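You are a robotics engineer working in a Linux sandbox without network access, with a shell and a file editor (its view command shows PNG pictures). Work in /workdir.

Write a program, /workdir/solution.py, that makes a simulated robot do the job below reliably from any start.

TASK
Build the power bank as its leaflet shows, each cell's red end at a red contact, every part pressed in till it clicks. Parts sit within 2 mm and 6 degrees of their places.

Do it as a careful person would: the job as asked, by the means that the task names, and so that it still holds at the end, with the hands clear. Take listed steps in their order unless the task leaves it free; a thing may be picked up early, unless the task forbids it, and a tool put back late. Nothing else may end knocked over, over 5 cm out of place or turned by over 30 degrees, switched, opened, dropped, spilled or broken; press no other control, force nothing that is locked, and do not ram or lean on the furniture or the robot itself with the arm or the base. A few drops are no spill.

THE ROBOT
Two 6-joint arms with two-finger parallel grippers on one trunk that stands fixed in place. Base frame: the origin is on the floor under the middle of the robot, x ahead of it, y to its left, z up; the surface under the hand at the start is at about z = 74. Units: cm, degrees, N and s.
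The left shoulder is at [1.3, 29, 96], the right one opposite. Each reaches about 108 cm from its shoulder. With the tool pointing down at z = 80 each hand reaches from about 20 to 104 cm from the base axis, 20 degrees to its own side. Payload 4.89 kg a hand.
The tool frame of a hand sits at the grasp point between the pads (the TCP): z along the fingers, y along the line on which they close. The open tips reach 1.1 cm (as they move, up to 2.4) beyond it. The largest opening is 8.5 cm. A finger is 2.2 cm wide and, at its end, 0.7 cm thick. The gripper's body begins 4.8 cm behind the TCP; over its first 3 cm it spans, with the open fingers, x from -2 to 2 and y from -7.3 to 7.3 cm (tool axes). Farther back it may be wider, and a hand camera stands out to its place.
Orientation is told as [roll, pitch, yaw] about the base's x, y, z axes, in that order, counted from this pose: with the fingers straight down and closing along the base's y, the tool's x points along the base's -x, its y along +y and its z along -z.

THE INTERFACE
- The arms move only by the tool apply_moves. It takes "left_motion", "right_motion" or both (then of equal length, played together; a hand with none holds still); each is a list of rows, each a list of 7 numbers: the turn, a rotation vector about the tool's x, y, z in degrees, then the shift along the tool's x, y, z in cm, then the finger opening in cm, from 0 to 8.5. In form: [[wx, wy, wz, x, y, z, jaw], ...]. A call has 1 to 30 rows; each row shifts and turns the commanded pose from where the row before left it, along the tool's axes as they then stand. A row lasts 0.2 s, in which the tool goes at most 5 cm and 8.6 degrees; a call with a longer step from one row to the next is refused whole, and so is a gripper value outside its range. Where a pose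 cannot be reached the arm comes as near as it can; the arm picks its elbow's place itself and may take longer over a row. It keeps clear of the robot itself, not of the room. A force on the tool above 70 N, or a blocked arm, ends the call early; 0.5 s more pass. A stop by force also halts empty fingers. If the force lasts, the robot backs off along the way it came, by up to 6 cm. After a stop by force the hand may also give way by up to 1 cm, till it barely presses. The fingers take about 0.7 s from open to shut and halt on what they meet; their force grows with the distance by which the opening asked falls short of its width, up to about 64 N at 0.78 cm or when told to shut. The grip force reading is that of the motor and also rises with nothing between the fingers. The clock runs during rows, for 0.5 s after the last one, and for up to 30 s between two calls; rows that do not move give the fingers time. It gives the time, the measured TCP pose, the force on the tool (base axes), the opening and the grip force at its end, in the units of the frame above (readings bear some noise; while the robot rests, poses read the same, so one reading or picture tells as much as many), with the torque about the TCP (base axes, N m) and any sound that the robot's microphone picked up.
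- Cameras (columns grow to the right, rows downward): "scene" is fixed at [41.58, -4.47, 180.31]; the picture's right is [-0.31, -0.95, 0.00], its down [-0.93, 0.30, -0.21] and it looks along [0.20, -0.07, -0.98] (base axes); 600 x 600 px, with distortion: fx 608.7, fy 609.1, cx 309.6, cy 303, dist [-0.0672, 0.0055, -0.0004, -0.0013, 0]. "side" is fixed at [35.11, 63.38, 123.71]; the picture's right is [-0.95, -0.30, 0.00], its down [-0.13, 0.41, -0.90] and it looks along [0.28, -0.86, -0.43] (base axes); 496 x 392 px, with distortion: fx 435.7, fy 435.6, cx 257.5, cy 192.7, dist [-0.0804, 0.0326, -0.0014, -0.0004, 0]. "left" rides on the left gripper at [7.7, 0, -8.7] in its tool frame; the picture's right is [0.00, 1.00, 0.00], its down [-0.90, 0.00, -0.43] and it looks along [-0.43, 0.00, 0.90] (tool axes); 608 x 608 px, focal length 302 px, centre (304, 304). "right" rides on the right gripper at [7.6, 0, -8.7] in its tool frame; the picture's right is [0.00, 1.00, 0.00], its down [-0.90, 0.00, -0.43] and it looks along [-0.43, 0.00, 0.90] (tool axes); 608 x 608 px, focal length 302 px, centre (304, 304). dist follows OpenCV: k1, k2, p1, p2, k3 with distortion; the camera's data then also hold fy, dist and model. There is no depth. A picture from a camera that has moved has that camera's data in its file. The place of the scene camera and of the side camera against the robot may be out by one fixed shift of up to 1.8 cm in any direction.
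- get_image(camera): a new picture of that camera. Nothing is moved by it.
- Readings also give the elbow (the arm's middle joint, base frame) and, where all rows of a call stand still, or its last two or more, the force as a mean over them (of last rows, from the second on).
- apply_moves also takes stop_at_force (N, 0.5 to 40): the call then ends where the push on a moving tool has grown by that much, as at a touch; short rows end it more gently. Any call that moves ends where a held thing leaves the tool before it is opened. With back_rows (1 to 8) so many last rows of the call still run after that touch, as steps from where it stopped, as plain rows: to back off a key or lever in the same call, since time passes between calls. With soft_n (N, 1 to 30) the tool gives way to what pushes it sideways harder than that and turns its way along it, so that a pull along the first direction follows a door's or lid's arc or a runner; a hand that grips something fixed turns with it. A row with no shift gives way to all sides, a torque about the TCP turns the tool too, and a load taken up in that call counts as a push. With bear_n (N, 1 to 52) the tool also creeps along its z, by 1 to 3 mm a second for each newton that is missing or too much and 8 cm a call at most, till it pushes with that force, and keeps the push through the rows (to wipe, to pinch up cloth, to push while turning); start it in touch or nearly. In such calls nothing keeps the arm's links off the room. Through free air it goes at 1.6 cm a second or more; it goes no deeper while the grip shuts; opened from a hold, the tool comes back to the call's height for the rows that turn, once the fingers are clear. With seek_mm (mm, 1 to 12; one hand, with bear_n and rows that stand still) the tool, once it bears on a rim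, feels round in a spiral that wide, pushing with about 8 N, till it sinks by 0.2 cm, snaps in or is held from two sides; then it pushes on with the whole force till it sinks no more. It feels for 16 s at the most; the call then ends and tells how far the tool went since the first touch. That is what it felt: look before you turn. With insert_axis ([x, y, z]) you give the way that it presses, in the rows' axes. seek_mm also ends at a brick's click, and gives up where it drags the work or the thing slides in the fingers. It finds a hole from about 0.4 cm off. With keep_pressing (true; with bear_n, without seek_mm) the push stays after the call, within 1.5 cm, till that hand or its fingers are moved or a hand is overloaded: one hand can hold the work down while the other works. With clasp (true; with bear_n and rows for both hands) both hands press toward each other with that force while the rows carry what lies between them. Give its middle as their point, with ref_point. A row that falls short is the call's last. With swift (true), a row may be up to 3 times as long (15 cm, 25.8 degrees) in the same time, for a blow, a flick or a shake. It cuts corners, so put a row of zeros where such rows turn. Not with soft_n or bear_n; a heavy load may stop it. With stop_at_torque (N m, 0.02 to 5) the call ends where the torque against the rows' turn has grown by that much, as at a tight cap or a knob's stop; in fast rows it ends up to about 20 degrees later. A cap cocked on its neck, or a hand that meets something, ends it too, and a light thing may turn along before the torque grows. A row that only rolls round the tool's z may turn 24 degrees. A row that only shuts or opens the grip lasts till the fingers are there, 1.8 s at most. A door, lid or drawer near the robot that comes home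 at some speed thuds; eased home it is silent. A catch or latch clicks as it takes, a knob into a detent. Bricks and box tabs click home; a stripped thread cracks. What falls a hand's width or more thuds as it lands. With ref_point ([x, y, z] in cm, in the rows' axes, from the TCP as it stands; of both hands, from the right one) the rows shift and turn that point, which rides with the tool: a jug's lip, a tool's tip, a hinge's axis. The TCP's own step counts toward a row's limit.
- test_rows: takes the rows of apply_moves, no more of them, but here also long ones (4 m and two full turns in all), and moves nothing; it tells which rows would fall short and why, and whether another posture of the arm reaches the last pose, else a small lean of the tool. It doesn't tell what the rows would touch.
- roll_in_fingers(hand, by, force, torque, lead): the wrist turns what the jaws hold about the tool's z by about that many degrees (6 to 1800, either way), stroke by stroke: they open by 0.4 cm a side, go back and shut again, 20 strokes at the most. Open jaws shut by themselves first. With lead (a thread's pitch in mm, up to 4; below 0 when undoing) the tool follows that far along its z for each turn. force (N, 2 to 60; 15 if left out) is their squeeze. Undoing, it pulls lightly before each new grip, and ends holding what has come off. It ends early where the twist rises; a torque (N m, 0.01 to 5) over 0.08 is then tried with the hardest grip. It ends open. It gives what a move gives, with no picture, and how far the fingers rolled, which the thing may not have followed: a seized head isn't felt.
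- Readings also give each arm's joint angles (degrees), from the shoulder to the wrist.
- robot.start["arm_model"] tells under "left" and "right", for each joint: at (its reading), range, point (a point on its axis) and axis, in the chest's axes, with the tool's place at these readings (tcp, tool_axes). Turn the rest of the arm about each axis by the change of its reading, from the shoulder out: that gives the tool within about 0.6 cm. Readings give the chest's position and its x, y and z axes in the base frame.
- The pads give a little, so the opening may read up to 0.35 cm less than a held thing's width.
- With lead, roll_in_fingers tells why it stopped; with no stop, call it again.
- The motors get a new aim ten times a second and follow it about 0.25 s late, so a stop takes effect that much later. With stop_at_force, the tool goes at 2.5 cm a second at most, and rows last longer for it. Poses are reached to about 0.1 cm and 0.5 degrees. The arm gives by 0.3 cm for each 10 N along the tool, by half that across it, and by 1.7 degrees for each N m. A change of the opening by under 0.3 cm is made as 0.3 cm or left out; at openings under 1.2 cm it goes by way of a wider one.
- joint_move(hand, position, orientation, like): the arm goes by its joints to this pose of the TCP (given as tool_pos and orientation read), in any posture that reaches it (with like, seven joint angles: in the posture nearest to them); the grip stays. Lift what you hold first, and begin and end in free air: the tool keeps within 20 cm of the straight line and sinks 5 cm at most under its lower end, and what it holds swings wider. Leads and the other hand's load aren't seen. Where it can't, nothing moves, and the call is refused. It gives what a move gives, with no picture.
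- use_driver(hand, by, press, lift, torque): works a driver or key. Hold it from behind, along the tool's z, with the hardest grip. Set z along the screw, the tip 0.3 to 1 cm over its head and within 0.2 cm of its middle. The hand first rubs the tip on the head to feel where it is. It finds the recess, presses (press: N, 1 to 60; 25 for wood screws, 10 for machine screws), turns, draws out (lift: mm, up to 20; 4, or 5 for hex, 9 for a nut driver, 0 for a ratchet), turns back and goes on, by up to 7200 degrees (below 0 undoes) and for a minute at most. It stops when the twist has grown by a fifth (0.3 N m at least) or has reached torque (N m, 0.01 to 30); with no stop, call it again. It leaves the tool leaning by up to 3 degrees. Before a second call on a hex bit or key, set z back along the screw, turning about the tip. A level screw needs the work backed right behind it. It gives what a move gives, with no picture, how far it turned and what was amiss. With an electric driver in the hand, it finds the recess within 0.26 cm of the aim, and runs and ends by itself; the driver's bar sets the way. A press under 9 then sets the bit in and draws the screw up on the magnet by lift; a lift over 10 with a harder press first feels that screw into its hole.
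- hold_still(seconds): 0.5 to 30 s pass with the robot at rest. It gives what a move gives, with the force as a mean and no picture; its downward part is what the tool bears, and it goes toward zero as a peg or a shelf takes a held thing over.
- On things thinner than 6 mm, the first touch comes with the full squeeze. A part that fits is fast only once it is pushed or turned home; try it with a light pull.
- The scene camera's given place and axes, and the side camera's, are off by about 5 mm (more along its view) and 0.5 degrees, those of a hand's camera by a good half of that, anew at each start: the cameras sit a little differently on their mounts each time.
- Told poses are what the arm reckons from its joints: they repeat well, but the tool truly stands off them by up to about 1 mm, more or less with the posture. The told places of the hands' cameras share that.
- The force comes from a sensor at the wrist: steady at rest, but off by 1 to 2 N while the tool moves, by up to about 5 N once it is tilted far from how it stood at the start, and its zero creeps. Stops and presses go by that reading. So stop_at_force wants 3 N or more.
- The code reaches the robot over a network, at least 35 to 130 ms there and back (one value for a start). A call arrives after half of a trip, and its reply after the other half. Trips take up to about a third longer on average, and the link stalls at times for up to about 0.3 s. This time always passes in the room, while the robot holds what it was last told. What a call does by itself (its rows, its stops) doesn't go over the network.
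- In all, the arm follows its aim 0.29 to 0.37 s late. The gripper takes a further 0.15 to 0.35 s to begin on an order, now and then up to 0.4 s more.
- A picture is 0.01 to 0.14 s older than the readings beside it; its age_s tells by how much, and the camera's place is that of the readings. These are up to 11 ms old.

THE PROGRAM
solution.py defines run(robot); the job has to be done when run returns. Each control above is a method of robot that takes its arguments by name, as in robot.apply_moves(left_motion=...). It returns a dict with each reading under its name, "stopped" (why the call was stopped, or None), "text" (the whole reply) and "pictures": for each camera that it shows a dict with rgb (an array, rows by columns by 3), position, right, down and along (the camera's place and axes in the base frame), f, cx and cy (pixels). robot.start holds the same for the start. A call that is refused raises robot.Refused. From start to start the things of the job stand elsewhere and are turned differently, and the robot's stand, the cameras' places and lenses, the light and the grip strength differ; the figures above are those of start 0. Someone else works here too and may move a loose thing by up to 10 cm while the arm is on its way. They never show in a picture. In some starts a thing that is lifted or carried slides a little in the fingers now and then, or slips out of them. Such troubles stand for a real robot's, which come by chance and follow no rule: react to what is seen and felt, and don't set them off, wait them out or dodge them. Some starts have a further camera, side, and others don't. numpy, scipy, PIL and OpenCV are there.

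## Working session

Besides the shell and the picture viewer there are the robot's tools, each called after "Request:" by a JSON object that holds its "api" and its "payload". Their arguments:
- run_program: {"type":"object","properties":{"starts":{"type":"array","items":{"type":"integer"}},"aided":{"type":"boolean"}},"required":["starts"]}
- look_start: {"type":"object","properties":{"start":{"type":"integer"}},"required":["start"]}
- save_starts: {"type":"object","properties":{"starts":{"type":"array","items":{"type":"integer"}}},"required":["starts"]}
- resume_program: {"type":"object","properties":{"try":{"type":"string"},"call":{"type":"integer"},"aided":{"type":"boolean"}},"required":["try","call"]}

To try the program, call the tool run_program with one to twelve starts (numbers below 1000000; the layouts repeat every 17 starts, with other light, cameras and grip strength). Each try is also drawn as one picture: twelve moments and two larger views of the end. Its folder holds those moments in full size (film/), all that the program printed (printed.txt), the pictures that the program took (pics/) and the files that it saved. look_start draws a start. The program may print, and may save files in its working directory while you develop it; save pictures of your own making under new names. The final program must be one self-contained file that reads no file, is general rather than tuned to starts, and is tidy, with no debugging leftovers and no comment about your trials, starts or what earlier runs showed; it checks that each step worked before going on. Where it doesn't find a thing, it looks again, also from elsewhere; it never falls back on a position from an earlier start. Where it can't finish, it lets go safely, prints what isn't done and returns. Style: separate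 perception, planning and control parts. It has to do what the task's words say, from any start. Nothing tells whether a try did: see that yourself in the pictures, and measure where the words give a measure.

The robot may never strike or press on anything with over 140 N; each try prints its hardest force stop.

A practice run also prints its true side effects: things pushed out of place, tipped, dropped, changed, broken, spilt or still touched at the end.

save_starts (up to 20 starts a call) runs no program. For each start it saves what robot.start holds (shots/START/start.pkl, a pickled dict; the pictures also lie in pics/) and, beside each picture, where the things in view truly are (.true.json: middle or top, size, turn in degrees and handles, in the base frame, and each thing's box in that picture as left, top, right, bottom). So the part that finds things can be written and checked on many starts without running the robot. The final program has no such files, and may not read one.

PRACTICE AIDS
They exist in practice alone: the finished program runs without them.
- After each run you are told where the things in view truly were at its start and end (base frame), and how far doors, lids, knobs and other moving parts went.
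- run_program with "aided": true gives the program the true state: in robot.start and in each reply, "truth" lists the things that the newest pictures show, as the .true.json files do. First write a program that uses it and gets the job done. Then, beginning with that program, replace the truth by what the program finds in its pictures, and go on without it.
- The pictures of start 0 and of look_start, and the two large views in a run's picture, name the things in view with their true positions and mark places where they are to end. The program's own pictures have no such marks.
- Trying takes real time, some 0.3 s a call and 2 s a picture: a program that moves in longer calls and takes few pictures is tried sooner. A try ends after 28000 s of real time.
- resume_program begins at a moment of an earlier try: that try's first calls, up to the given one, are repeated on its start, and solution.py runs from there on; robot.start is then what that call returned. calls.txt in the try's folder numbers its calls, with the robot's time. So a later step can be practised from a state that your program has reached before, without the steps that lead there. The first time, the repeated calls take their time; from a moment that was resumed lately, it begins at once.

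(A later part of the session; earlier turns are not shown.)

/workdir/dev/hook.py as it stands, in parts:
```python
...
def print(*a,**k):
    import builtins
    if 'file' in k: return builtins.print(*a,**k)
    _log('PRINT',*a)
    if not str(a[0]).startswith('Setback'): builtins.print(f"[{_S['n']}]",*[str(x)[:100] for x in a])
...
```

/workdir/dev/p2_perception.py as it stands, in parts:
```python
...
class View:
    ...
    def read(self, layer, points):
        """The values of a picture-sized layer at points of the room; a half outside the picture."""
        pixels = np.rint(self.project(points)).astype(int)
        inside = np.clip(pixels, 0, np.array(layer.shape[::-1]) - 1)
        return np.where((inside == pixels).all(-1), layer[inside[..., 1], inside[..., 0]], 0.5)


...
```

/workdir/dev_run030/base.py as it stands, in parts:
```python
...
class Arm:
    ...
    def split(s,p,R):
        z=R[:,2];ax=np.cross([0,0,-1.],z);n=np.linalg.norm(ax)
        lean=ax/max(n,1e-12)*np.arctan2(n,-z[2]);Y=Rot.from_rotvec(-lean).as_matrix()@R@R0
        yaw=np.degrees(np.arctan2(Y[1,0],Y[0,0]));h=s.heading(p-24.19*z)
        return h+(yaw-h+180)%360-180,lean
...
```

```bash
cd /workdir && sed -n 330,551p dev/p2_perception.py; cat dev/hook.py; cat dev/i2.py; cat dev/x3.py
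```

```text
def distinct(results, cluster):
    """The best of each cluster of sightings."""
    kept = []
    for quality, pose in sorted(results, key=lambda result: -result[0]):
        if all(np.any(np.abs(carry(inverse(other), pose[:3, 3])[:2]) > cluster) for _, other in kept):
            kept.append((quality, pose))
    return kept


def beside_cap(points, sight):
    """Which points of the button add to its outline along each line of sight: the cap's, and the stem's beside it."""
    crossing = points[:, :2] + (STEM - points[:, 2:]) * sight[:, None, :2] / (sight[:, None, 2:] + 1e-9)
    return (points[:, 2] >= STEM) | (np.linalg.norm(crossing, axis=-1) > BUTTON.half[0])


class Evidence:
    """What one view says for and against a part's colours, apart from where those are known to be anyway."""

    def __init__(self, view, part, known=(), solids=()):
        self.view, self.part, self.skin, self.solids = view, part, part.skin, solids
        names, self.index = np.unique(part.skin.colours, return_inverse=True)
        self.layers = np.array([2 * view.colour(name) - 1 for name in names], np.float32)
        hidden = [(None, carry(pose, lattice(*box.T))) for pose, box in view.hand_solids]
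        for colour, points in [*known, *hidden]:
            hull = cv2.convexHull(np.rint(np.clip(view.project(points), -2000, 2000)).astype(np.int32))
            for name, layer in zip(names, self.layers):
                if colour in (None, name):
                    mask = cv2.dilate(cv2.fillConvexPoly(np.zeros(layer.shape, np.uint8), hull, 1), None) > 0
                    layer[mask] = 0 if colour is None else np.minimum(layer[mask], 0)
        self.layers[:, [0, -1]] = self.layers[:, :, [0, -1]] = 0
        self.blurred = self.layers

    def smooth(self, layer, size):
        return cv2.GaussianBlur(layer, (0, 0), size * self.view.focal / self.view.distance)

    def blur(self, size):
        self.blurred = np.array([self.smooth(layer, size) for layer in self.layers])

    def presence(self, places):
        """How much the picture around these places looks like the part."""
        layer = np.maximum(self.layers[self.index[0]], 0.8 * self.layers.max(0) - 0.2)
        seen = self.view.sees(places, self.solids)
        return np.where(seen, self.view.read(self.smooth(layer, 0.5 * self.skin.radius), places), -0.4)

    def judge(self, poses):
        """For each of these poses the area of the part that the picture bears out, and the area that it would show."""
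        local = np.float32(inverse(self.view.camera) @ poses)
        spins, places = local[:, :3, :3].transpose(0, 2, 1), local[:, None, :3, 3]
        points = np.float32(self.skin.points) @ spins + places
        sight = -(spins @ places.transpose(0, 2, 1))[..., 0] / np.linalg.norm(places, axis=-1)
        shown = np.maximum(sight @ np.float32(self.skin.normals.T), 0) * (self.skin.colours != "any")
        if self.part is BUTTON:
            shown *= beside_cap(self.skin.points, sight)
        pixels = self.view.focal * points[..., :2] / points[..., 2:] + np.float32(self.view.centre + 0.5)
        pixels = np.clip(pixels, 0, np.float32(self.layers.shape[:0:-1]) - 1).astype(int)
        return np.sum(shown * self.blurred[self.index, pixels[..., 1], pixels[..., 0]], 1), shown.sum(1)


def unlike(poses, core, count):
    """Of poses in their order of merit the first ones that differ in place or attitude."""
    middles, spins, kept = poses[:, :3, :3] @ core + poses[:, :3, 3], poses[:, :3, :3].reshape(-1, 9), []
    free = np.ones(len(poses), bool)
    while free.any() and len(kept) < count:
        kept.append(np.argmax(free))
        free &= (spins @ spins[kept[-1]] < 2.7) | (np.linalg.norm(middles - middles[kept[-1]], axis=1) > 1.2)
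    return kept


def find_any_way(part, clues, middles, floor):
    """The pose of a part that lies in any way with its middle near one of these places, as (quality, pose).

    Many attitudes are tried, and ever fewer of them improved by chance steps that get ever smaller.
    """
    chance, skin = np.random.default_rng(0), part.skin
    poses = np.tile(np.eye(4), (1500, len(middles), 1, 1))
    poses[..., :3, :3] = Rotation.random(len(poses), random_state=0).as_matrix()[:, None]
    poses[..., :3, 3] = middles - poses[..., :3, :3] @ skin.core
    poses = poses.reshape(-1, 4, 4)
    for step, count in zip(np.geomspace(0.2 * skin.radius + 0.1, 0.012, 18), np.geomspace(150, 1, 18)):
        for clue in clues:
            clue.blur(max(0.5 * step, 0.04))
        moves = np.tile(np.eye(4), (max(1, 2000 // len(poses)), 1, 1, 1)).repeat(len(poses), 1)
        moves = moves.reshape(-1, 4, 4)
        turns = Rotation.from_rotvec(chance.normal(0, 0.6 * step / skin.radius, (len(moves), 3))).as_matrix()
        moves[:, :3, :3] = turns
        moves[:, :3, 3] = skin.core - turns @ skin.core + chance.normal(0, 0.5 * step, (len(moves), 3))
        moves[:len(poses)] = np.eye(4)
        poses = (poses @ moves.reshape(-1, len(poses), 4, 4)).reshape(-1, 4, 4)
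        lowest = np.min(poses[:, 2, :3] @ skin.points.T, 1) + poses[:, 2, 3]
        poses[:, 2, 3] += np.maximum(floor - lowest, 0)
        proof, area = np.sum([clue.judge(poses) for clue in clues], 0)
        order = np.argsort(-proof)
        kept = order[unlike(poses[order], skin.core, count)]
        poses = poses[kept]
    return proof[kept[0]] / area[kept[0]], poses[0]


def likely_places(part, clues, near, radius, room, count=4):
    """The places around a point at which all the views look most like the part."""
    ticks = np.arange(-radius, radius, 0.3)
    places = lattice(ticks + near[0], ticks + near[1], room.table + np.arange(0.3, 6.5, 0.4))
    places = places[room.holds(places)]
    score = np.mean([clue.presence(places) for clue in clues], 0) - np.linalg.norm((places - near)[:, :2], axis=1) / 50
    found = []
    while len(found) < count and score.max() > -0.7:
        found.append(places[np.argmax(score)])
        score[np.linalg.norm((places - found[-1]) * [1, 1, 0.4], axis=1) < part.skin.radius + 0.3] = -1
    return np.array(found)


def find_right_side_up(part, views, lies, allowed):
    """Poses, near one of these lies, that all the views bear out, as (quality, pose)."""
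    spotted = [(score, rough, view) for view in views for score, rough in spot(view, part, lies, allowed)[:12]]
    results = []
    for _, rough, view in sorted(spotted, key=lambda result: -result[0])[:12]:
        pose, _ = fit_alone(view, part, rough, FALLEN * [1, 1, 0.02, 1, 1, 1] if part.is_shell else FLAT)
        pose, support = follow(part, pose, views, FALLEN)
        results.append((np.mean(support) if min(support) > 0.4 else 0, pose))
    return [(quality, pose) for quality, pose in results if quality > 0.55]


def find_fallen(part, views, near, radius, room, lies, known, solids):
    """Where the views seem to show a part that lies in any way around a point, as (quality, pose)."""
    def allowed(points):
        return room.holds(points) & (np.linalg.norm((points - near)[..., :2], axis=-1) < radius + part.half[0])

    results = [(1 + quality, pose) for quality, pose in find_right_side_up(part, views, lies, allowed)] if lies else []
    if part.skin:
        clues = [Evidence(view, part, known(view), solids) for view in views]
        for place in likely_places(part, clues, near, radius, room, 2 + int(radius / 5)):
            quality, rough = find_any_way(part, clues, [place], room.table - 0.05)
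            pose, support = follow(part, rough, views, FALLEN, lambda view: solids, 0.4)
            results.append((quality, pose if min(support) > 0.55 else rough))
    return [(quality, at_rest(part, pose, room.table)) for quality, pose in results if quality > 0.1]


def clutter(views, points):
    """The share of these points on the floor that no view shows to be free."""
    return 1 - np.max([view.read(view.colour("floor"), points) for view in views], 0).mean()


class Room:
    """The table, the wall on its right, the leaflets that stand at its far side and where it is bare."""
    XS, YS = np.arange(25, 105, 0.5), np.arange(-85, 50, 0.5)
    LEAFLET_LEAN, LEAFLET_HEIGHT = 0.65, 27

    def __init__(self, table):
        self.table, self.wall = table, -85.0
        self.front = np.full(len(self.YS), self.XS[-1])
        self.bare = np.zeros((len(self.XS), len(self.YS)), bool)

    def plan_of(self, views, colour):
        """A map of one colour over the table, each place from the view that is most nearly above it."""
        places = lattice(self.XS, self.YS, self.table).reshape(len(self.XS), len(self.YS), 3)
        values, nearest = np.full(places.shape[:2], np.nan), np.full(places.shape[:2], np.inf)
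        for view in views:
            distance = np.linalg.norm(places - view.camera[:3, 3], axis=-1)
            better = view.sees(places) & (distance < nearest)
            values[better], nearest[better] = view.read(view.colour(colour), places[better]), distance[better]
        return values

    def chart(self, views):
        self.bare = self.plan_of(views, "bare") > 0.5
        self.find_wall(self.plan_of(views, "shine"))
        self.find_leaflets(self.plan_of(views, "paper") > 0.5)

    def is_bare(self, points):
        return self.bare[np.searchsorted(self.XS[:-1], points[:, 0]), np.searchsorted(self.YS[:-1], points[:, 1])]

    def lay_bare(self, pose, box):
        """Notes that there is only the table under this solid."""
        local = carry(inverse(pose), lattice(self.XS, self.YS, self.table))[:, :2]
        self.bare |= np.all((box[0, :2] < local) & (local < box[1, :2]), axis=1).reshape(self.bare.shape)

    def find_wall(self, shine):
        """The wall is lighter than the table, whose edge runs a little before it."""
        rise = shine[:, :-4] - shine[:, 4:]
        known = np.isfinite(rise)
        share = (rise > 0.1).sum(0) / np.maximum(known.sum(0), 40) * (self.YS[2:-2] < -45)
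        if share.max() > 0.6:
            self.wall = self.YS[2:-2][share > 0.9 * share.max()].mean() + 0.25

    def find_leaflets(self, paper):
        """A leaflet stands up, so unlike a pale tray it seems to reach to the far end of the map."""
        paper[self.XS < 70] = False
        paper[:, self.YS < self.wall + 4] = False
        paper = cv2.morphologyEx(np.uint8(paper), cv2.MORPH_CLOSE, np.ones((3, 3), np.uint8))
        _, labels, stats, _ = cv2.connectedComponentsWithStats(paper)
        far = self.XS[stats[:, cv2.CC_STAT_TOP] + stats[:, cv2.CC_STAT_HEIGHT] - 1] > 96
        sheets = (far & (stats[:, cv2.CC_STAT_AREA] > 100))[labels] & (labels > 0)
        front = np.where(sheets.any(0), self.XS[sheets.argmax(0)], self.XS[-1])
        self.front = maximum_filter1d(minimum_filter1d(front, 31), 25)

    def behind_leaflet(self, points, margin=0.0):
        height = points[..., 2] - self.table
        front = np.interp(points[..., 1], self.YS, self.front)
        return (points[..., 0] + margin > front + self.LEAFLET_LEAN * height) & (height < self.LEAFLET_HEIGHT)

    def by_the_wall(self, pose):
        return pose[1, 3] < self.wall + 22

    def holds(self, points):
        """Whether a loose part can lie at these points."""
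        x, y = points[..., 0], points[..., 1]
        return (x > self.XS[0]) & (x < np.interp(y, self.YS, self.front) - 0.5) & (y > self.wall + 1) & (y < 45)


def inventory(views, wanted, room, fixed):
    """Rough poses of the wanted parts, given as {part: how many}, apart from the `fixed` solids.

    The kinds that are easiest to tell come first and are then left out of the search for the others.
    """
    solids, found = list(fixed), {}
    for part in (COVER, WHITE, GREY, CELL, BOARD, TORCH, BUTTON, DISPLAY, FUSE, PANE):
        if wanted.get(part):
            results = [(quality * (0.75 + 0.25 * ramp(apart(view.camera, pose), 25, 8)), pose) for view in views
                       for quality, pose in sight(view, part, room, solids, 6 + 3 * wanted[part])]
            found[part] = [(quality, pose) for quality, pose in distinct(results, np.add(part.half, 0.7)) if quality > 0.15]
            solids += [(pose, part.box(0.3)) for quality, pose in found[part][:wanted[part]] if quality > 0.3]
    return found


# ---- dev hooks
import pickle as _pk, base64 as _b64
_L=open('log.txt','w',buffering=1);_S={'n':0,'t':0,'truth':None,'quiet':0,'q':[]}
_NM={'white bottom shell':'white bottom','grey middle shell':'grey middle','cell':'lithium','torch module':'torch','control board':'control','fuse':'fuse','display':'charge','top cover':'top cover','window pane':'pane','power button':'button'}
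def _f(T): return f'({T[0,3]:.2f},{T[1,3]:.2f},{T[2,3]:.2f}) y{yaw_of(T):.1f} p{pitch_of(T):.1f} r{roll_of(T):.1f}'
def _log(*a): print(f"[{_S['n']}]",*a,file=_L)
def _true(part,pose,truth):
    c=[t for t in truth or [] if _NM[part.name.split(',')[0]] in t['name']]
    if not c: return ''
    mid=carry(pose,(0,0,(part.top+part.bottom)/2 if 'shell' not in part.name else (0.75 if 'white' in part.name else 1.19)))
    t=min(c,key=lambda t:np.linalg.norm(t['centre']-mid));k=len(part.turns)
    return f"err {np.round(mid-t['centre'],2)} {wrapped((yaw_of(pose)-t['yaw'])*k)/k:.1f} tilt {t['tilt']}"
class _Cap(Exception): pass
class _R:
    def __init__(s,r): s.r=r;s.start=r.start;s.Refused=r.Refused
    def __getattr__(s,k):
        def f(**a):
            drop=False
            if _S['n']>globals().get('CAP',1150)+_S.get('n0',0): raise _Cap()
            if k=='apply_moves' and _S.get('drop') is not None and _S['b'].arm.load and _S['b'].arm.side+'_motion' in a:
                arm=_S['b'].arm;key=arm.side+'_motion';rows=a[key];n=int(_S['drop']);_S['drop']-=len(rows)+2
                if n<len(rows):
                    n=max(n,0);a[key]=[r[:6]+[r[6] if i<n else min(8.5,arm.gap+0.9)] for i,r in enumerate(rows[:n+2])]+[[0]*6+[min(8.5,arm.gap+0.9)]]*(len(rows)<29);drop=True;_S['drop']=None;_S['force']=np.random.default_rng(_S['n']).random()<globals().get('FORCE',0);_log('INJECT',arm.load.name)
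            d=getattr(s.r,k)(**a)
            if drop: d['stopped']='the held thing left the tool (injected)'
            _S['n']+=1;_S['t']=d.get('time',_S['t'])
            if k=='get_image':
                _S['truth']=d.get('truth');_S['pic']=d['pictures'][a['camera']]
                if d.get('heard'): _log('heard',d['heard'])
            else:
                h='left' if 'left_motion' in a else 'right';rows=a.get(h+'_motion',[]);w=d[h+'_gripper_width']
                _log(h[0],len(rows),d[h+'_tool_pos'],d[h+'_orientation'],f"tip {d[h+'_tool_pos'][2]-fingertip(w)-74:.2f} F",d[h+'_force'],'w',w,d[h+'_grip_force'],d.get('heard',''),d['stopped'] or '',*[x for x in d['text'].split('\n') if 'short' in x or 'reach' in x][:1])
            return d
        return f
_look=Arm.look
def _look2(s):
    v=_look(s);pic=_S['pic'];v.truth=_S['truth'];v.n=_S['n']
    _pk.dump(dict(hand=v.hand,side=s.side,white=s.eye.white,corr=s.eye.correction,opening=s.gap+0.25 if s.load else s.opening,png=cv2.imencode('.png',pic['rgb'][...,::-1])[1].tobytes(),cam={k:x for k,x in pic.items() if k!='rgb'},truth=v.truth,load=s.load and s.load.name,grip=s.grip),open(f'v{v.n}.pkl','wb'));return v
Arm.look=_look2
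_measure=measure
def measure(part,sightings,prior,spread,mount_spread=None):
    pose,sup=_measure(part,sightings,prior,spread,mount_spread);v=sightings[-1][0]
    if not _S['quiet']:
        _log('   fit',part.name,[x[0].n for x in sightings],_f(pose),np.round(sup,2),_true(part,pose,v.truth),'inhand '+_f(inverse(v.hand)@pose) if spread is HELD else '')
        if mount_spread is not None: _log('   cal',np.round(untwist(v.eye.correction),3))
    return pose,sup
_sight=sight
def sight(view,part,*a,**k):
    _S['quiet']+=1;r=_sight(view,part,*a,**k);_S['quiet']-=1
    _log('   sight',part.name,view.n,' | '.join(f'{q:.2f} {_f(p)[:-12]}' for q,p in r[:4])) if not _S['q'] else 0;return r
_survey=Builder.survey
def _survey2(b):
    _S['q']=1;_survey(b);_S['q']=0;W=b.scene.wanted();_log('survey wall',b.scene.room.wall,*[p.name[:7]+' '+' '.join(f'({x[0,3]:.0f},{x[1,3]:.0f})' for x in v[:W[p]]) for p,v in b.scene.loose.items()]);_pk.dump(b.scene.room.__dict__,open('room.pkl','wb'))
Builder.survey=_survey2
def _state(b):
    return dict(n=_S['n'],room=dict(b.scene.room.__dict__,bare=np.packbits(b.scene.room.bare)),loose={p.name:v for p,v in b.scene.loose.items()},bank=b.scene.bank,done=[LEAFLET.index(x) for x in b.scene.done],arm=b.arm.side,
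                arms=[(a.eye.white,a.eye.correction,a.aim,a.jaw,a.reach.shoulder) for a in b.arms])
_persist=Builder.persist
def _persist2(b,action,*a):
    _S['b']=b;k=LEAFLET.index(b.step) if action.__name__=='fit' else action.__name__
    if isinstance(k,int):
        _pk.dump(_state(b),open(f'state{k}.pkl','wb'))
        if k>=STOP: raise Setback('dev stop')
    _S['k']=k;_S['left']=_S.get('inject',lambda k:0)(k)
    _log('=====',k,b.step.part.name if isinstance(k,int) else '',f"t={_S['t']}")
    return _persist(b,action,*a)
Builder.persist=_persist2
_S['inject']=globals().get('INJECT',lambda k:0)
_take=Builder.take
def _take2(b,part,seat):
    _S['b']=b;_S['drop']=None;_take(b,part,seat)
    if _S.get('left') and b.arm.load:
        _S['left']-=1;_S['drop']=np.random.default_rng(int(abs(b.arm.pose[0,3])*1e4)).uniform(-4,24)
Builder.take=_take2
_setin=Builder.set_in
def _setin2(b,*a): _S['drop']=None;_setin(b,*a)
Builder.set_in=_setin2
_find=Scene.find
def _find2(sc,part,views,near,radius):
    import time;t=time.time();_S['quiet']+=1;r=_find(sc,part,views,near,radius);_S['quiet']-=1
    tr=[x for v in views for x in v.truth or []]
    _pk.dump(dict(state=_state(_S['b']),stray=sc.stray,part=part.name,views=[v.n for v in views],near=near,radius=radius,res=r),open(f'find{views[-1].n}.pkl','wb'))
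    _log('   FIND',part.name,[v.n for v in views],f'{time.time()-t:.0f}s',' | '.join(f'{q:.2f} {np.round(part.middle(p),1)} t{tilt_of(p):.0f} {_true(part,p,tr)}' for q,p in r[:3]));return r
Scene.find=_find2
_seize=Arm.seize
def _seize2(s,part,pose,hand,width,grazes,doubt=0.4):
    _log('   SEIZE',part.name,_f(hand),f'w{width:.2f} grazes {grazes} doubt {doubt}');return _seize(s,part,pose,hand,width,grazes,doubt)
Arm.seize=_seize2
_aside=Builder.lay_aside
def _aside2(b,lean): _log('   ASIDE lean',lean);_aside(b,lean)
Builder.lay_aside=_aside2
_slide=Builder.slide
def _slide2(b,part,pose,relief,shifts):
    n=_S['n'];r=_slide(b,part,pose,relief,shifts);_log('   SLIDE',len(shifts),r,np.round((b.scene.stray-pose)[:2,3],1) if r else '');return r
Builder.slide=_slide2
_retrieve=Builder.retrieve
def _retrieve2(b,part,seat):
    if _S.get('force') and not b.tried: b.tried=[frame(),frame()]
    _S['force']=0;return _retrieve(b,part,seat)
Builder.retrieve=_retrieve2
def print(*a,**k):
    import builtins
    if 'file' in k: return builtins.print(*a,**k)
    _log('PRINT',*a)
    if not str(a[0]).startswith('Setback'): builtins.print(f"[{_S['n']}]",*[str(x)[:100] for x in a])
if STATE:
    _st=_pk.loads(_b64.b64decode(STATE));_init=Builder.__init__
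    def _init2(b,robot):
        robot.start.setdefault('arm_model',{s:{'point':[x[4]-robot.start['chest position']]} for s,x in zip(('right','left'),_st['arms'])})
        _init(b,robot);_S['n']=_S['n0']=_st['n'];r=b.scene.room;sh=r.bare.shape;r.__dict__.update(_st['room']);r.bare=np.unpackbits(r.bare)[:sh[0]*sh[1]].reshape(sh)>0
        P={s.part.name:s.part for s in LEAFLET};b.scene.loose={P[n]:v for n,v in _st['loose'].items() if n in P};b.scene.bank=_st['bank'];b.scene.done=LEAFLET[:_st['done']] if isinstance(_st['done'],int) else [LEAFLET[k] for k in _st['done']];_S['b']=b;b.surveys=1
        for a,x in zip(b.arms,_st['arms']):
            a.eye.white,a.eye.correction,a.aim,a.jaw=x[:4]
            if a.side==_st['arm']: b.arm=a
    def _build(b):
        if 'EXP' in globals(): return EXP(b)
        while len(b.scene.done)<len(LEAFLET): b.begin(next(s for s in LEAFLET if s not in b.scene.done));b.persist(b.fit)
    Builder.__init__=_init2;Builder.build=_build
_run=run
def run(robot):
    try: _run(_R(robot))
    except _Cap: print('dev cap')

CAP=2600
FORCE=0.25
def INJECT(k):
    if not isinstance(k,int): return 0
    r=np.random.default_rng(int(abs(_S['b'].scene.bank[0,3])*1e5)+k).random()
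    return 0 if LEAFLET[k].part is CELL else 1+int(r<0.3 and k>10)

def EXP(b):
    step=next(s for s in LEAFLET if s not in b.scene.done);b.begin(step);sc=b.scene
    def trial(du,dv,dyaw):
        b.take(step.part,sc.seat(step));arm=b.arm
        goal=b.line_up(step)
        g=sc.seat(step)@frame(du,dv,0,dyaw)@inverse(arm.grip)
        arm.settle(raised(g,0.55),0.03)
        f0=arm.force;out=[]
        def note():
            off=inverse(sc.seat(step))@arm.pose@arm.grip
            out.append(f'{off[0,3]:.2f},{off[1,3]:.2f} z{off[2,3]:.2f} F{(arm.force-f0)[2]:.1f}')
        arm.bear_down(raised(g,-0.1),2,0.1);note()
        a=arm.aim
        arm.play([a@frame(0,y) for y in (0.17,0.17,-0.17,-0.17,0,0)]);note()
        arm.play([a@frame(yaw=y) for y in (1,1,-1,-1,0,0)]);note()
        arm.bear_down(raised(g,-0.1),3,0.1);note()
        print('X',du,dv,dyaw,'|'.join(out))
        arm.move(raised(g,1.2),stride=0.5)
    for o in ((0,-0.1,0),(0,-0.07,-0.5),(0,0.07,-0.5),(0,-0.07,0.5),(0,0.15,0),(-0.12,0,0),(-0.12,0.05,0),(0.08,0.03,0),(0,0,0),(0,-0.12,0),(0.1,-0.08,0)):
        b.persist(trial,*o)
```

```bash
cd /workdir && ls runs | tail -12; cat tmp/ctx.sh; bash tmp/ctx.sh 031_start36 70 125 210
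```

```text
030_start25
030_start26
030_start27
030_start28
030_start29
030_start30
030_start31
030_start32
031_start33
031_start34
031_start35
031_start36
#!/bin/bash
# ctx.sh run from to
awk -v a=$2 -v b=$3 '{n=substr($1,2)+0; if(n>=a&&n<=b) print}' /workdir/runs/$1/log.txt | sed -e 's/, /,/g' -e 's/  */ /g' | cut -c1-${4:-170}
[71] l 12 [39.19,2.65,83.49] [-20.0,0.3,45.5] tip 8.47 F [-1.2,-0.5,0.4] w 8.51 0.1 
[73] l 10 [36.52,4.53,83.99] [-0.2,0.2,90.7] tip 8.97 F [-0.2,-0.3,0.6] w 8.51 0.1 
[75] l 4 [46.53,1.69,83.96] [0.0,0.0,90.6] tip 8.94 F [-0.6,-0.2,-0.2] w 8.51 0.0 
[76] fit white bottom shell [62,64,66,68,70,72,74,76] (40.94,-1.99,73.96) y-89.3 p0.1 r-0.2 [0.86 0.9 0.87 0.85 0.86 0.86 0.88 0.86] err [-0.06 0.01 0.01] -0.3 tilt 0 
[76] cal [-0.414 -0.132 -0.667 -0.129 -0.305 -0.371]
[76] ===== 0 cell t=119.0
[77] l 19 [55.41,3.11,80.45] [0.0,0.1,-45.4] tip 4.16 F [-0.4,-0.4,0.1] w 2.97 0.1 
[78] sight cell 78 0.81 (50.30,7.47,74.92) y-45.
[79] l 4 [50.32,7.45,79.84] [0.0,0.0,-45.4] tip 3.55 F [-0.2,-0.3,-0.1] w 2.97 0.0 
[80] fit cell [78,80] (50.29,7.47,74.92) y-45.3 p-0.5 r0.1 [0.81 0.79] err [-0.01 0.07 0.02] -0.3 tilt 0 
[80] SEIZE cell (50.29,7.47,76.99) y-45.3 p-0.0 r0.0 w1.84 grazes False doubt 0.4
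[81] l 3 [50.32,7.41,77.03] [0.0,0.0,-45.4] tip 0.74 F [-0.3,-0.2,0.3] w 2.97 0.0 
[82] l 3 [50.31,7.41,77.03] [0.0,0.0,-45.4] tip 0.68 F [-0.6,-0.3,0.4] w 1.85 26.2 
[83] l 3 [50.28,7.45,78.53] [0.0,0.0,-45.4] tip 2.18 F [0.1,0.1,-0.2] w 1.85 26.6 
[84] l 9 [47.5,-4.93,79.94] [0.0,0.1,-88.9] tip 3.59 F [0.1,0.4,0.0] w 1.85 26.2 
[85] fit cell [85] (47.50,-4.87,77.84) y-88.9 p-0.1 r0.0 [0.64] err [0. 0.13 0.04] 0.1 tilt 0 inhand (-0.06,0.00,-2.10) y0.0 p-0.2 r0.0
[85] fit white bottom shell [85] (40.96,-2.01,73.98) y-89.3 p0.0 r0.0 [0.86] err [-0.04 -0.01 0.03] -0.3 tilt 0 
[85] fit white bottom shell [85] (40.96,-2.01,73.98) y-89.3 p0.0 r0.0 [0.86] err [-0.04 -0.01 0.03] -0.3 tilt 0 
[86] l 4 [39.9,-3.5,79.92] [0.0,0.1,-89.4] tip 3.57 F [0.1,-0.1,-0.1] w 1.85 26.1 
[87] l 2 [39.85,-3.39,78.82] [0.0,0.1,-89.4] tip 2.47 F [-0.5,-0.5,0.1] w 1.85 27.0 
[88] l 3 [39.94,-3.4,78.83] [0.0,0.1,-89.4] tip 2.48 F [-0.1,-0.6,0.3] w 1.85 26.8 
[89] l 3 [39.85,-3.38,78.81] [0.0,0.1,-89.4] tip 2.46 F [0.3,-0.5,0.1] w 1.85 27.2 
[90] l 3 [39.84,-3.48,78.78] [0.0,0.1,-89.4] tip 2.43 F [-0.3,-0.1,0.1] w 1.85 26.3 
[91] l 3 [39.92,-3.4,78.83] [0.1,0.6,-89.4] tip 2.48 F [-0.2,0.0,-0.3] w 1.85 26.7 
[92] l 3 [39.83,-3.49,78.83] [0.1,0.6,-89.4] tip 2.48 F [-0.1,-0.1,-0.3] w 1.85 26.1 
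[93] l 3 [39.9,-3.49,78.79] [0.1,0.6,-89.4] tip 2.44 F [-0.3,-0.2,-0.3] w 1.85 26.8 
[94] l 3 [39.94,-3.39,78.74] [0.0,0.1,-89.4] tip 2.39 F [-0.3,-0.2,0.0] w 1.85 26.4 
[95] l 3 [39.78,-3.48,78.84] [0.0,0.1,-89.4] tip 2.49 F [-0.3,-0.6,-0.1] w 1.85 26.3 
[96] l 1 [39.88,-3.49,78.59] [0.0,0.1,-89.4] tip 2.24 F [-0.1,-0.6,0.1] w 1.85 26.5 
[97] l 1 [39.82,-3.48,78.36] [0.0,0.1,-89.4] tip 2.01 F [0.4,-0.1,0.1] w 1.85 26.5 
[98] l 3 [39.82,-3.48,78.36] [0.0,0.1,-89.4] tip 2.03 F [0.4,0.1,0.4] w 2.31 0.2 
[99] l 4 [39.9,-3.36,80.9] [0.0,0.1,-89.4] tip 4.57 F [0.0,-0.7,-0.4] w 2.31 0.0 
[101] l 3 [34.5,-5.07,81.35] [0.0,0.1,-89.3] tip 5.02 F [0.0,-0.5,-0.4] w 2.31 0.0 
[102] fit cell [100,102] (39.80,-3.34,75.91) y-89.8 p-5.0 r0.4 [0.77 0.74] err [0. 0.06 0.01] 0.2 tilt 5 
[102] fit white bottom shell [100,102] (40.95,-2.01,73.95) y-89.4 p0.0 r-0.2 [0.86 0.88] err [-0.05 -0.01 -0. ] -0.4 tilt 0 
[103] l 3 [39.88,-3.41,80.89] [-0.1,0.1,-89.4] tip 4.56 F [-0.9,-0.3,-0.1] w 0.0 47.0 
[104] l 3 [39.86,-3.42,80.9] [0.0,0.1,-89.4] tip 4.57 F [-0.9,-0.5,0.1] w 0.0 46.7 
[105] l 2 [39.85,-3.41,79.27] [0.0,0.0,-89.4] tip 2.94 F [0.1,-0.6,1.5] w 0.0 47.4 
[106] l 1 [39.92,-3.38,79.22] [0.0,0.0,-89.4] tip 2.89 F [-0.2,1.7,9.3] w 0.0 51.6 
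[107] l 1 [39.89,-3.35,79.15] [0.1,-0.1,-89.4] tip 2.82 F [-0.1,2.5,13.7] w 0.0 52.0 
[108] l 1 [39.88,-3.34,79.12] [0.2,-0.2,-89.4] tip 2.79 F [-0.6,5.8,20.7] w 0.0 52.0 
[109] l 1 [39.88,-3.35,79.1] [0.2,-0.3,-89.4] tip 2.77 F [-1.8,8.0,28.0] w 0.0 51.5 
[110] l 3 [39.89,-3.33,80.88] [0.0,0.1,-89.3] tip 4.55 F [0.1,-0.4,0.0] w 0.0 47.4 
[111] l 3 [39.89,-3.34,80.88] [0.0,0.1,-89.3] tip 4.55 F [0.3,-0.4,0.0] w 2.29 0.1 
[113] l 3 [34.52,-5.06,81.36] [0.0,0.1,-89.3] tip 5.03 F [0.0,-0.2,0.3] w 2.29 0.0 
[114] fit cell [112,114] (39.86,-3.42,75.68) y-90.6 p-7.4 r0.4 [0.72 0.82] err [-0.04 -0.02 -0.02] 0.4 tilt 8 
[114] fit white bottom shell [112,114] (40.95,-2.04,73.94) y-89.3 p0.0 r-0.2 [0.85 0.89] err [-0.05 0.06 -0.01] -0.3 tilt 0 
[114] PRINT Setback: the cell does not lie ready in its seat
[115] r 2 [74.01,-38.0,109.95] [0.0,0.1,-0.1] tip 34.18 F [-0.1,0.5,0.2] w 6.2 0.2 
[116] r 3 [74.01,-37.98,112.47] [0.0,0.1,-0.1] tip 36.70 F [0.2,0.5,-1.0] w 6.2 0.0 
[117] r 2 [73.99,-37.97,110.0] [0.0,0.1,-0.1] tip 34.23 F [0.2,0.3,0.4] w 6.2 0.0 
[118] l 2 [34.49,-5.06,81.36] [0.0,0.1,-89.3] tip 5.03 F [0.0,0.0,0.2] w 2.29 0.0 
[119] l 3 [34.5,-5.04,83.82] [0.0,0.1,-89.3] tip 7.49 F [-0.3,-0.6,-1.0] w 2.29 0.0 
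[120] l 13 [30.83,-3.49,91.08] [-0.2,-0.1,0.0] tip 16.06 F [-0.2,-0.4,-0.5] w 8.51 0.1 
[122] l 7 [49.16,9.93,91.03] [-0.2,0.0,-0.1] tip 16.01 F [-0.1,-0.4,-0.3] w 8.51 0.0 
[124] l 7 [49.2,-16.76,91.02] [0.2,0.0,0.0] tip 16.00 F [0.0,-0.2,-0.1] w 8.51 0.1 
[125] fit white bottom shell [121,123,125] (40.94,-2.02,73.96) y-89.3 p-0.1 r-0.1 [0.74 0.75 0.76] err [-0.06 0.08 0.01] -0.3 tilt 0 
[125] fit white bottom shell [121,123,125] (40.94,-2.02,73.96) y-89.3 p-0.1 r-0.1 [0.74 0.75 0.76] err [-0.06 0.08 0.01] -0.3 tilt 0 
[125] FIND cell [121,123,125] 4s 0.74 [39.8 -3.4 75.7] t9 err [-0.06 0.02 0.01] 0.6 tilt 8
```

```bash
cd /workdir && cat tmp/cells.py; python3 tmp/cells.py 20 | tail -40
```

```text
import re,glob,numpy as np,sys
R=[]
for d in sorted(glob.glob('/workdir/runs/*')):
    if int(d[14:17])<int(sys.argv[1]): continue
    try: L=open(d+'/log.txt').read().split('\n')
    except: continue
    k=None
    for i,l in enumerate(L):
        if '=====' in l: k=l.split()[2];first=True
        m=re.match(r'\[(\d+)\] +fit cell \[(\d+), (\d+)\] \((.*?),(.*?),(.*?)\) y(\S+) p(\S+) r\S+ \[.*?\] err \[(.*?)\] \S+ tilt (\d+)',l)
        if m and 'shell' in L[i+1] and 'fit' in L[i+1] and first:
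            b=re.search(r'\((.*?),(.*?),(.*?)\) y(\S+)',L[i+1]);bx,by,bz,byaw=map(float,b.groups());x,y,z=map(float,m.groups()[3:6]);a=np.radians(byaw)
            u=(x-bx)*np.cos(a)+(y-by)*np.sin(a);v=-(x-bx)*np.sin(a)+(y-by)*np.cos(a);k_=int(k)
            u-=1.35 if u>-2 else -5.76;v-=1.11*np.sign(v);h=z-bz-(1.18 if k_<4 else 2.08)
            out='?';F=0;n=0
            for l2 in L[i+2:i+30]:
                if 'snap' in l2: out='click';break
                if 'PRINT' in l2 or 'fit cell' in l2: out='NO';break
            R.append((d[14:],m[1],k_,u,v,h,float(m[8]),int(m[10]),out));first=False
import collections
print(len(R),collections.Counter(r[-1] for r in R))
A=np.array([r[3:7] for r in R]);ok=np.array([r[-1]=='click' for r in R])
for lo,hi in ((-20,-6),(-6,-4.5),(-4.5,-3),(-3,-1.5),(-1.5,0),(0,1.5),(1.5,3),(3,4.5),(4.5,6),(6,20)):
    s=(A[:,3]>lo)&(A[:,3]<=hi)
    if s.any(): print(lo,hi,s.sum(),'ok',ok[s].sum(),'u %.2f..%.2f'%(A[s,0].min(),A[s,0].max()),'h %.2f..%.2f'%(A[s,2].min(),A[s,2].max()))
for r in R:
    if r[-1]!='click' or abs(r[6])>4.4: print(r[0],r[1],r[2],'u%.2f v%.2f h%.2f p%.1f t%d'%r[3:8],r[8])
169 Counter({'click': 158, 'NO': 11})
-20 -6 5 ok 0 u 0.00..0.07 h 0.70..0.75
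-6 -4.5 2 ok 0 u -0.03..0.02 h 0.73..0.78
-4.5 -3 5 ok 5 u -0.03..0.09 h 0.65..0.75
-3 -1.5 6 ok 6 u -0.04..0.05 h 0.66..0.74
-1.5 0 79 ok 79 u -0.05..0.05 h 0.62..0.79
0 1.5 62 ok 62 u -0.08..0.06 h 0.66..0.82
1.5 3 3 ok 3 u 0.02..0.05 h 0.61..0.70
3 4.5 4 ok 3 u -0.02..0.07 h 0.67..0.76
6 20 3 ok 0 u -0.06..0.01 h 0.65..0.76
024_start0 83 0 u0.01 v-0.01 h0.71 p-8.9 t10 NO
024_start0 206 3 u0.04 v0.00 h0.75 p-9.9 t11 NO
024_start14 83 0 u0.07 v0.01 h0.70 p-9.1 t9 NO
024_start14 208 3 u0.07 v-0.02 h0.67 p4.0 t122 NO
024_start3 83 0 u0.00 v0.02 h0.75 p-7.9 t9 NO
024_start3 274 3 u0.01 v0.02 h0.65 p6.8 t1 NO
024_start8 83 0 u-0.02 v-0.03 h0.73 p6.8 t7 NO
024_start8 209 3 u0.03 v0.00 h0.70 p-9.8 t12 NO
030_start31 415 7 u-0.06 v0.00 h0.76 p8.0 t15 NO
031_start33 403 8 u0.02 v0.01 h0.73 p-5.0 t0 NO
031_start36 102 0 u-0.03 v-0.05 h0.78 p-5.0 t5 NO
```

```bash
cd /workdir && cat mk.py; sed -n 110,118p runs/031_start36/calls.txt | cut -c1-200
```

```text
"""mk.py final | mk.py dev [stop] [state.pkl] [extra.py]"""
import sys,base64,pickle
s=''.join(open(f'/workdir/dev/{n}.py').read() for n in ('p1_model','p2_perception','p3_planning','p4_control'))
a=sys.argv[1:]
if a[0]=='dev':
    st=[x for x in a if x.endswith('.pkl')]
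    s+=f"\nSTOP={a[1] if len(a)>1 else 99}\nSTATE={base64.b64encode(open(st[0],'rb').read()) if st else None!r}\n"
    for x in a:
        if x.endswith('.py'): s+=open(x).read()
    s+=open('/workdir/dev/hook.py').read()
    if st: print('resume call',pickle.load(open(st[0],'rb'))['n'])
compile(s,'s','exec');open('/workdir/solution.py','w').write(s)
110 164.4 s apply_moves
111 166.4 s apply_moves
112 166.5 s get_image
113 167.9 s apply_moves
114 168.0 s get_image
115 169.3 s apply_moves
116 170.7 s apply_moves
117 171.8 s apply_moves
118 173.0 s apply_moves
```

```bash
cd /workdir && cat > tmp/inhand.py <<'E'
import re,glob,numpy as np,sys
R=[]
def err(l):
    m=re.search(r'err \[(.*?)\]',l);return np.array(list(map(float,m[1].split()))) if m else None
for d in sorted(glob.glob('/workdir/runs/*')):
    if int(d[14:17])<22: continue
    try: L=open(d+'/log.txt').read().split('\n')
    except: continue
    pre=None
    for i,l in enumerate(L):
        if 'fit cell' in l and 'SEIZE' in L[i+1] and err(l) is not None:
            yaw=float(re.search(r' y(\S+)',l)[1]);pre=(err(l),yaw,L[i+1][:8])
        if 'fit cell' in l and 'inhand' in l and pre and err(l) is not None and 'shell' in L[i+1] and err(L[i+1]) is not None:
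            yaw=np.radians(float(re.search(r' y(\S+)',l)[1]));ax=np.array([np.cos(yaw),np.sin(yaw),0])
            a=np.radians(pre[1]);ax0=np.array([np.cos(a),np.sin(a),0])
            ih=re.search(r'inhand \((.*?),(.*?),(.*?)\) y(\S+)',l);flip=abs(float(ih[4]))>90
            sup=float(re.search(r'r\S+ \[(.*?)\]',l)[1])
            R.append((d[14:],l[:6],(err(l)-err(L[i+1]))@ax,pre[0]@ax0,float(ih[1])*(-1 if flip else 1),flip,sup,err(l)[2]-err(L[i+1])[2],err(L[i+1])@ax));pre=None
A=np.array([r[2:] for r in R],float);print(len(A))
for f in (0,1):
    s=(A[:,3]==f)&(abs(A[:,2])<0.25);a=A[s]
    print('flip',f,s.sum(),'inhand err mean %.3f sd %.3f'%(a[:,0].mean(),a[:,0].std()),'pre err %.3f sd %.3f'%(a[:,1].mean(),a[:,1].std()),'corr %.3f sd %.3f'%(a[:,2].mean(),a[:,2].std()),'prior-only err %.3f sd %.3f'%((a[:,0]-a[:,2]).mean(),(a[:,0]-a[:,2]).std()),'half %.3f sd %.3f'%((a[:,0]-a[:,2]/2).mean(),(a[:,0]-a[:,2]/2).std()),'z err %.3f %.3f'%(a[:,5].mean(),a[:,5].std()),np.corrcoef(a[:,0],a[:,5])[0,1])
for r in sorted(R,key=lambda r:-abs(r[2]))[:14]: print(r[0],r[1],np.round(np.array(r[2:],float),2))
E
python3 tmp/inhand.py
```

```text
190
flip 0 182 inhand err mean 0.147 sd 0.685 pre err -0.034 sd 2.869 corr -0.021 sd 0.051 prior-only err 0.168 sd 0.685 half 0.158 sd 0.685 z err 0.367 1.090 0.7191292562003051
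flip 1 8 inhand err mean 0.355 sd 0.985 pre err -0.018 sd 0.045 corr -0.031 sd 0.033 prior-only err 0.386 sd 0.974 half 0.370 sd 0.979 z err 0.019 0.049 -0.45565025591303837
022_start13 [635]  [ 6.29 -0.01 -0.03  0.    0.59  0.4  -6.34]
022_start14 [1337] [ 2.96 -0.   -0.    1.    0.67 -0.04 -2.97]
022_start14 [1494] [ 1.81 -4.12  0.08  0.    0.63  3.72 -0.09]
025_start21 [182]  [ 1.67 -0.12  0.05  0.    0.6   2.65  0.06]
024_start3 [256]  [ 1.66  0.03 -0.01  0.    0.57  2.75  0.05]
030_start32 [340]  [ 1.63 -3.98 -0.06  0.    0.59  4.32 -0.02]
022_start14 [1389] [ 1.63 -0.06  0.03  0.    0.6   2.58  0.  ]
030_start29 [301]  [ 1.63 10.9   0.04  0.    0.66  4.34  0.03]
025_start20 [166]  [ 1.62 -0.01  0.02  0.    0.59  2.73  0.06]
025_start18 [359]  [1.620e+00 1.892e+01 1.000e-02 0.000e+00 6.100e-01 2.260e+00 4.000e-02]
031_start33 [392]  [ 1.62 13.84  0.04  0.    0.6   2.33  0.06]
030_start26 [338]  [ 1.61 -9.43 -0.07  0.    0.63  4.39 -0.01]
030_start26 [310]  [1.59 9.38 0.02 0.   0.63 3.78 0.01]
025_start18 [250]  [ 1.59 -9.48 -0.    0.    0.63  3.71  0.08]
```

```bash
cd /workdir && sed -i 's/^A=np.array(\[r\[2:\]/R=[r for r in R if abs(r[2])<0.4 and abs(r[7])<0.4 and abs(r[3])<0.4]\nA=np.array([r[2:]/' tmp/inhand.py && python3 tmp/inhand.py
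```

```text
168
flip 0 161 inhand err mean -0.062 sd 0.046 pre err -0.023 sd 0.044 corr -0.022 sd 0.050 prior-only err -0.040 sd 0.058 half -0.051 sd 0.046 z err 0.003 0.059 -0.37450672954796
flip 1 7 inhand err mean -0.017 sd 0.031 pre err -0.021 sd 0.047 corr -0.036 sd 0.032 prior-only err 0.018 sd 0.047 half 0.000 sd 0.036 z err 0.027 0.047 -0.047431609138545765
031_start35 [201]  [-0.15 -0.02 -0.08  0.    0.6  -0.04  0.05]
025_start22 [203]  [-0.14 -0.01 -0.05  0.    0.65 -0.03  0.03]
025_start20 [374]  [-0.14  0.01  0.02  0.    0.61  0.09  0.08]
031_start36 [85]   [-0.14 -0.06 -0.06  0.    0.64  0.01  0.01]
031_start34 [405]  [-0.13  0.03 -0.05  0.    0.64  0.08  0.12]
030_start26 [72]   [-0.13 -0.04 -0.02  0.    0.57 -0.02  0.03]
030_start31 [378]  [-0.13 -0.03 -0.09  0.    0.63  0.1   0.06]
025_start24 [272]  [-0.12 -0.03 -0.11  0.    0.61  0.07  0.02]
025_start19 [104]  [-0.12  0.   -0.05  0.    0.64 -0.03  0.05]
030_start25 [363]  [-0.12  0.01 -0.08  0.    0.59  0.12  0.02]
030_start25 [332]  [-0.12 -0.08  0.02  0.    0.59  0.05 -0.01]
030_start31 [406]  [ 0.12 -0.05  0.1   0.    0.61 -0.29  0.05]
025_start18 [307]  [-0.12 -0.07 -0.01  0.    0.63  0.02  0.06]
025_start24 [244]  [-0.12 -0.06 -0.15  0.    0.67 -0.01  0.03]
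```

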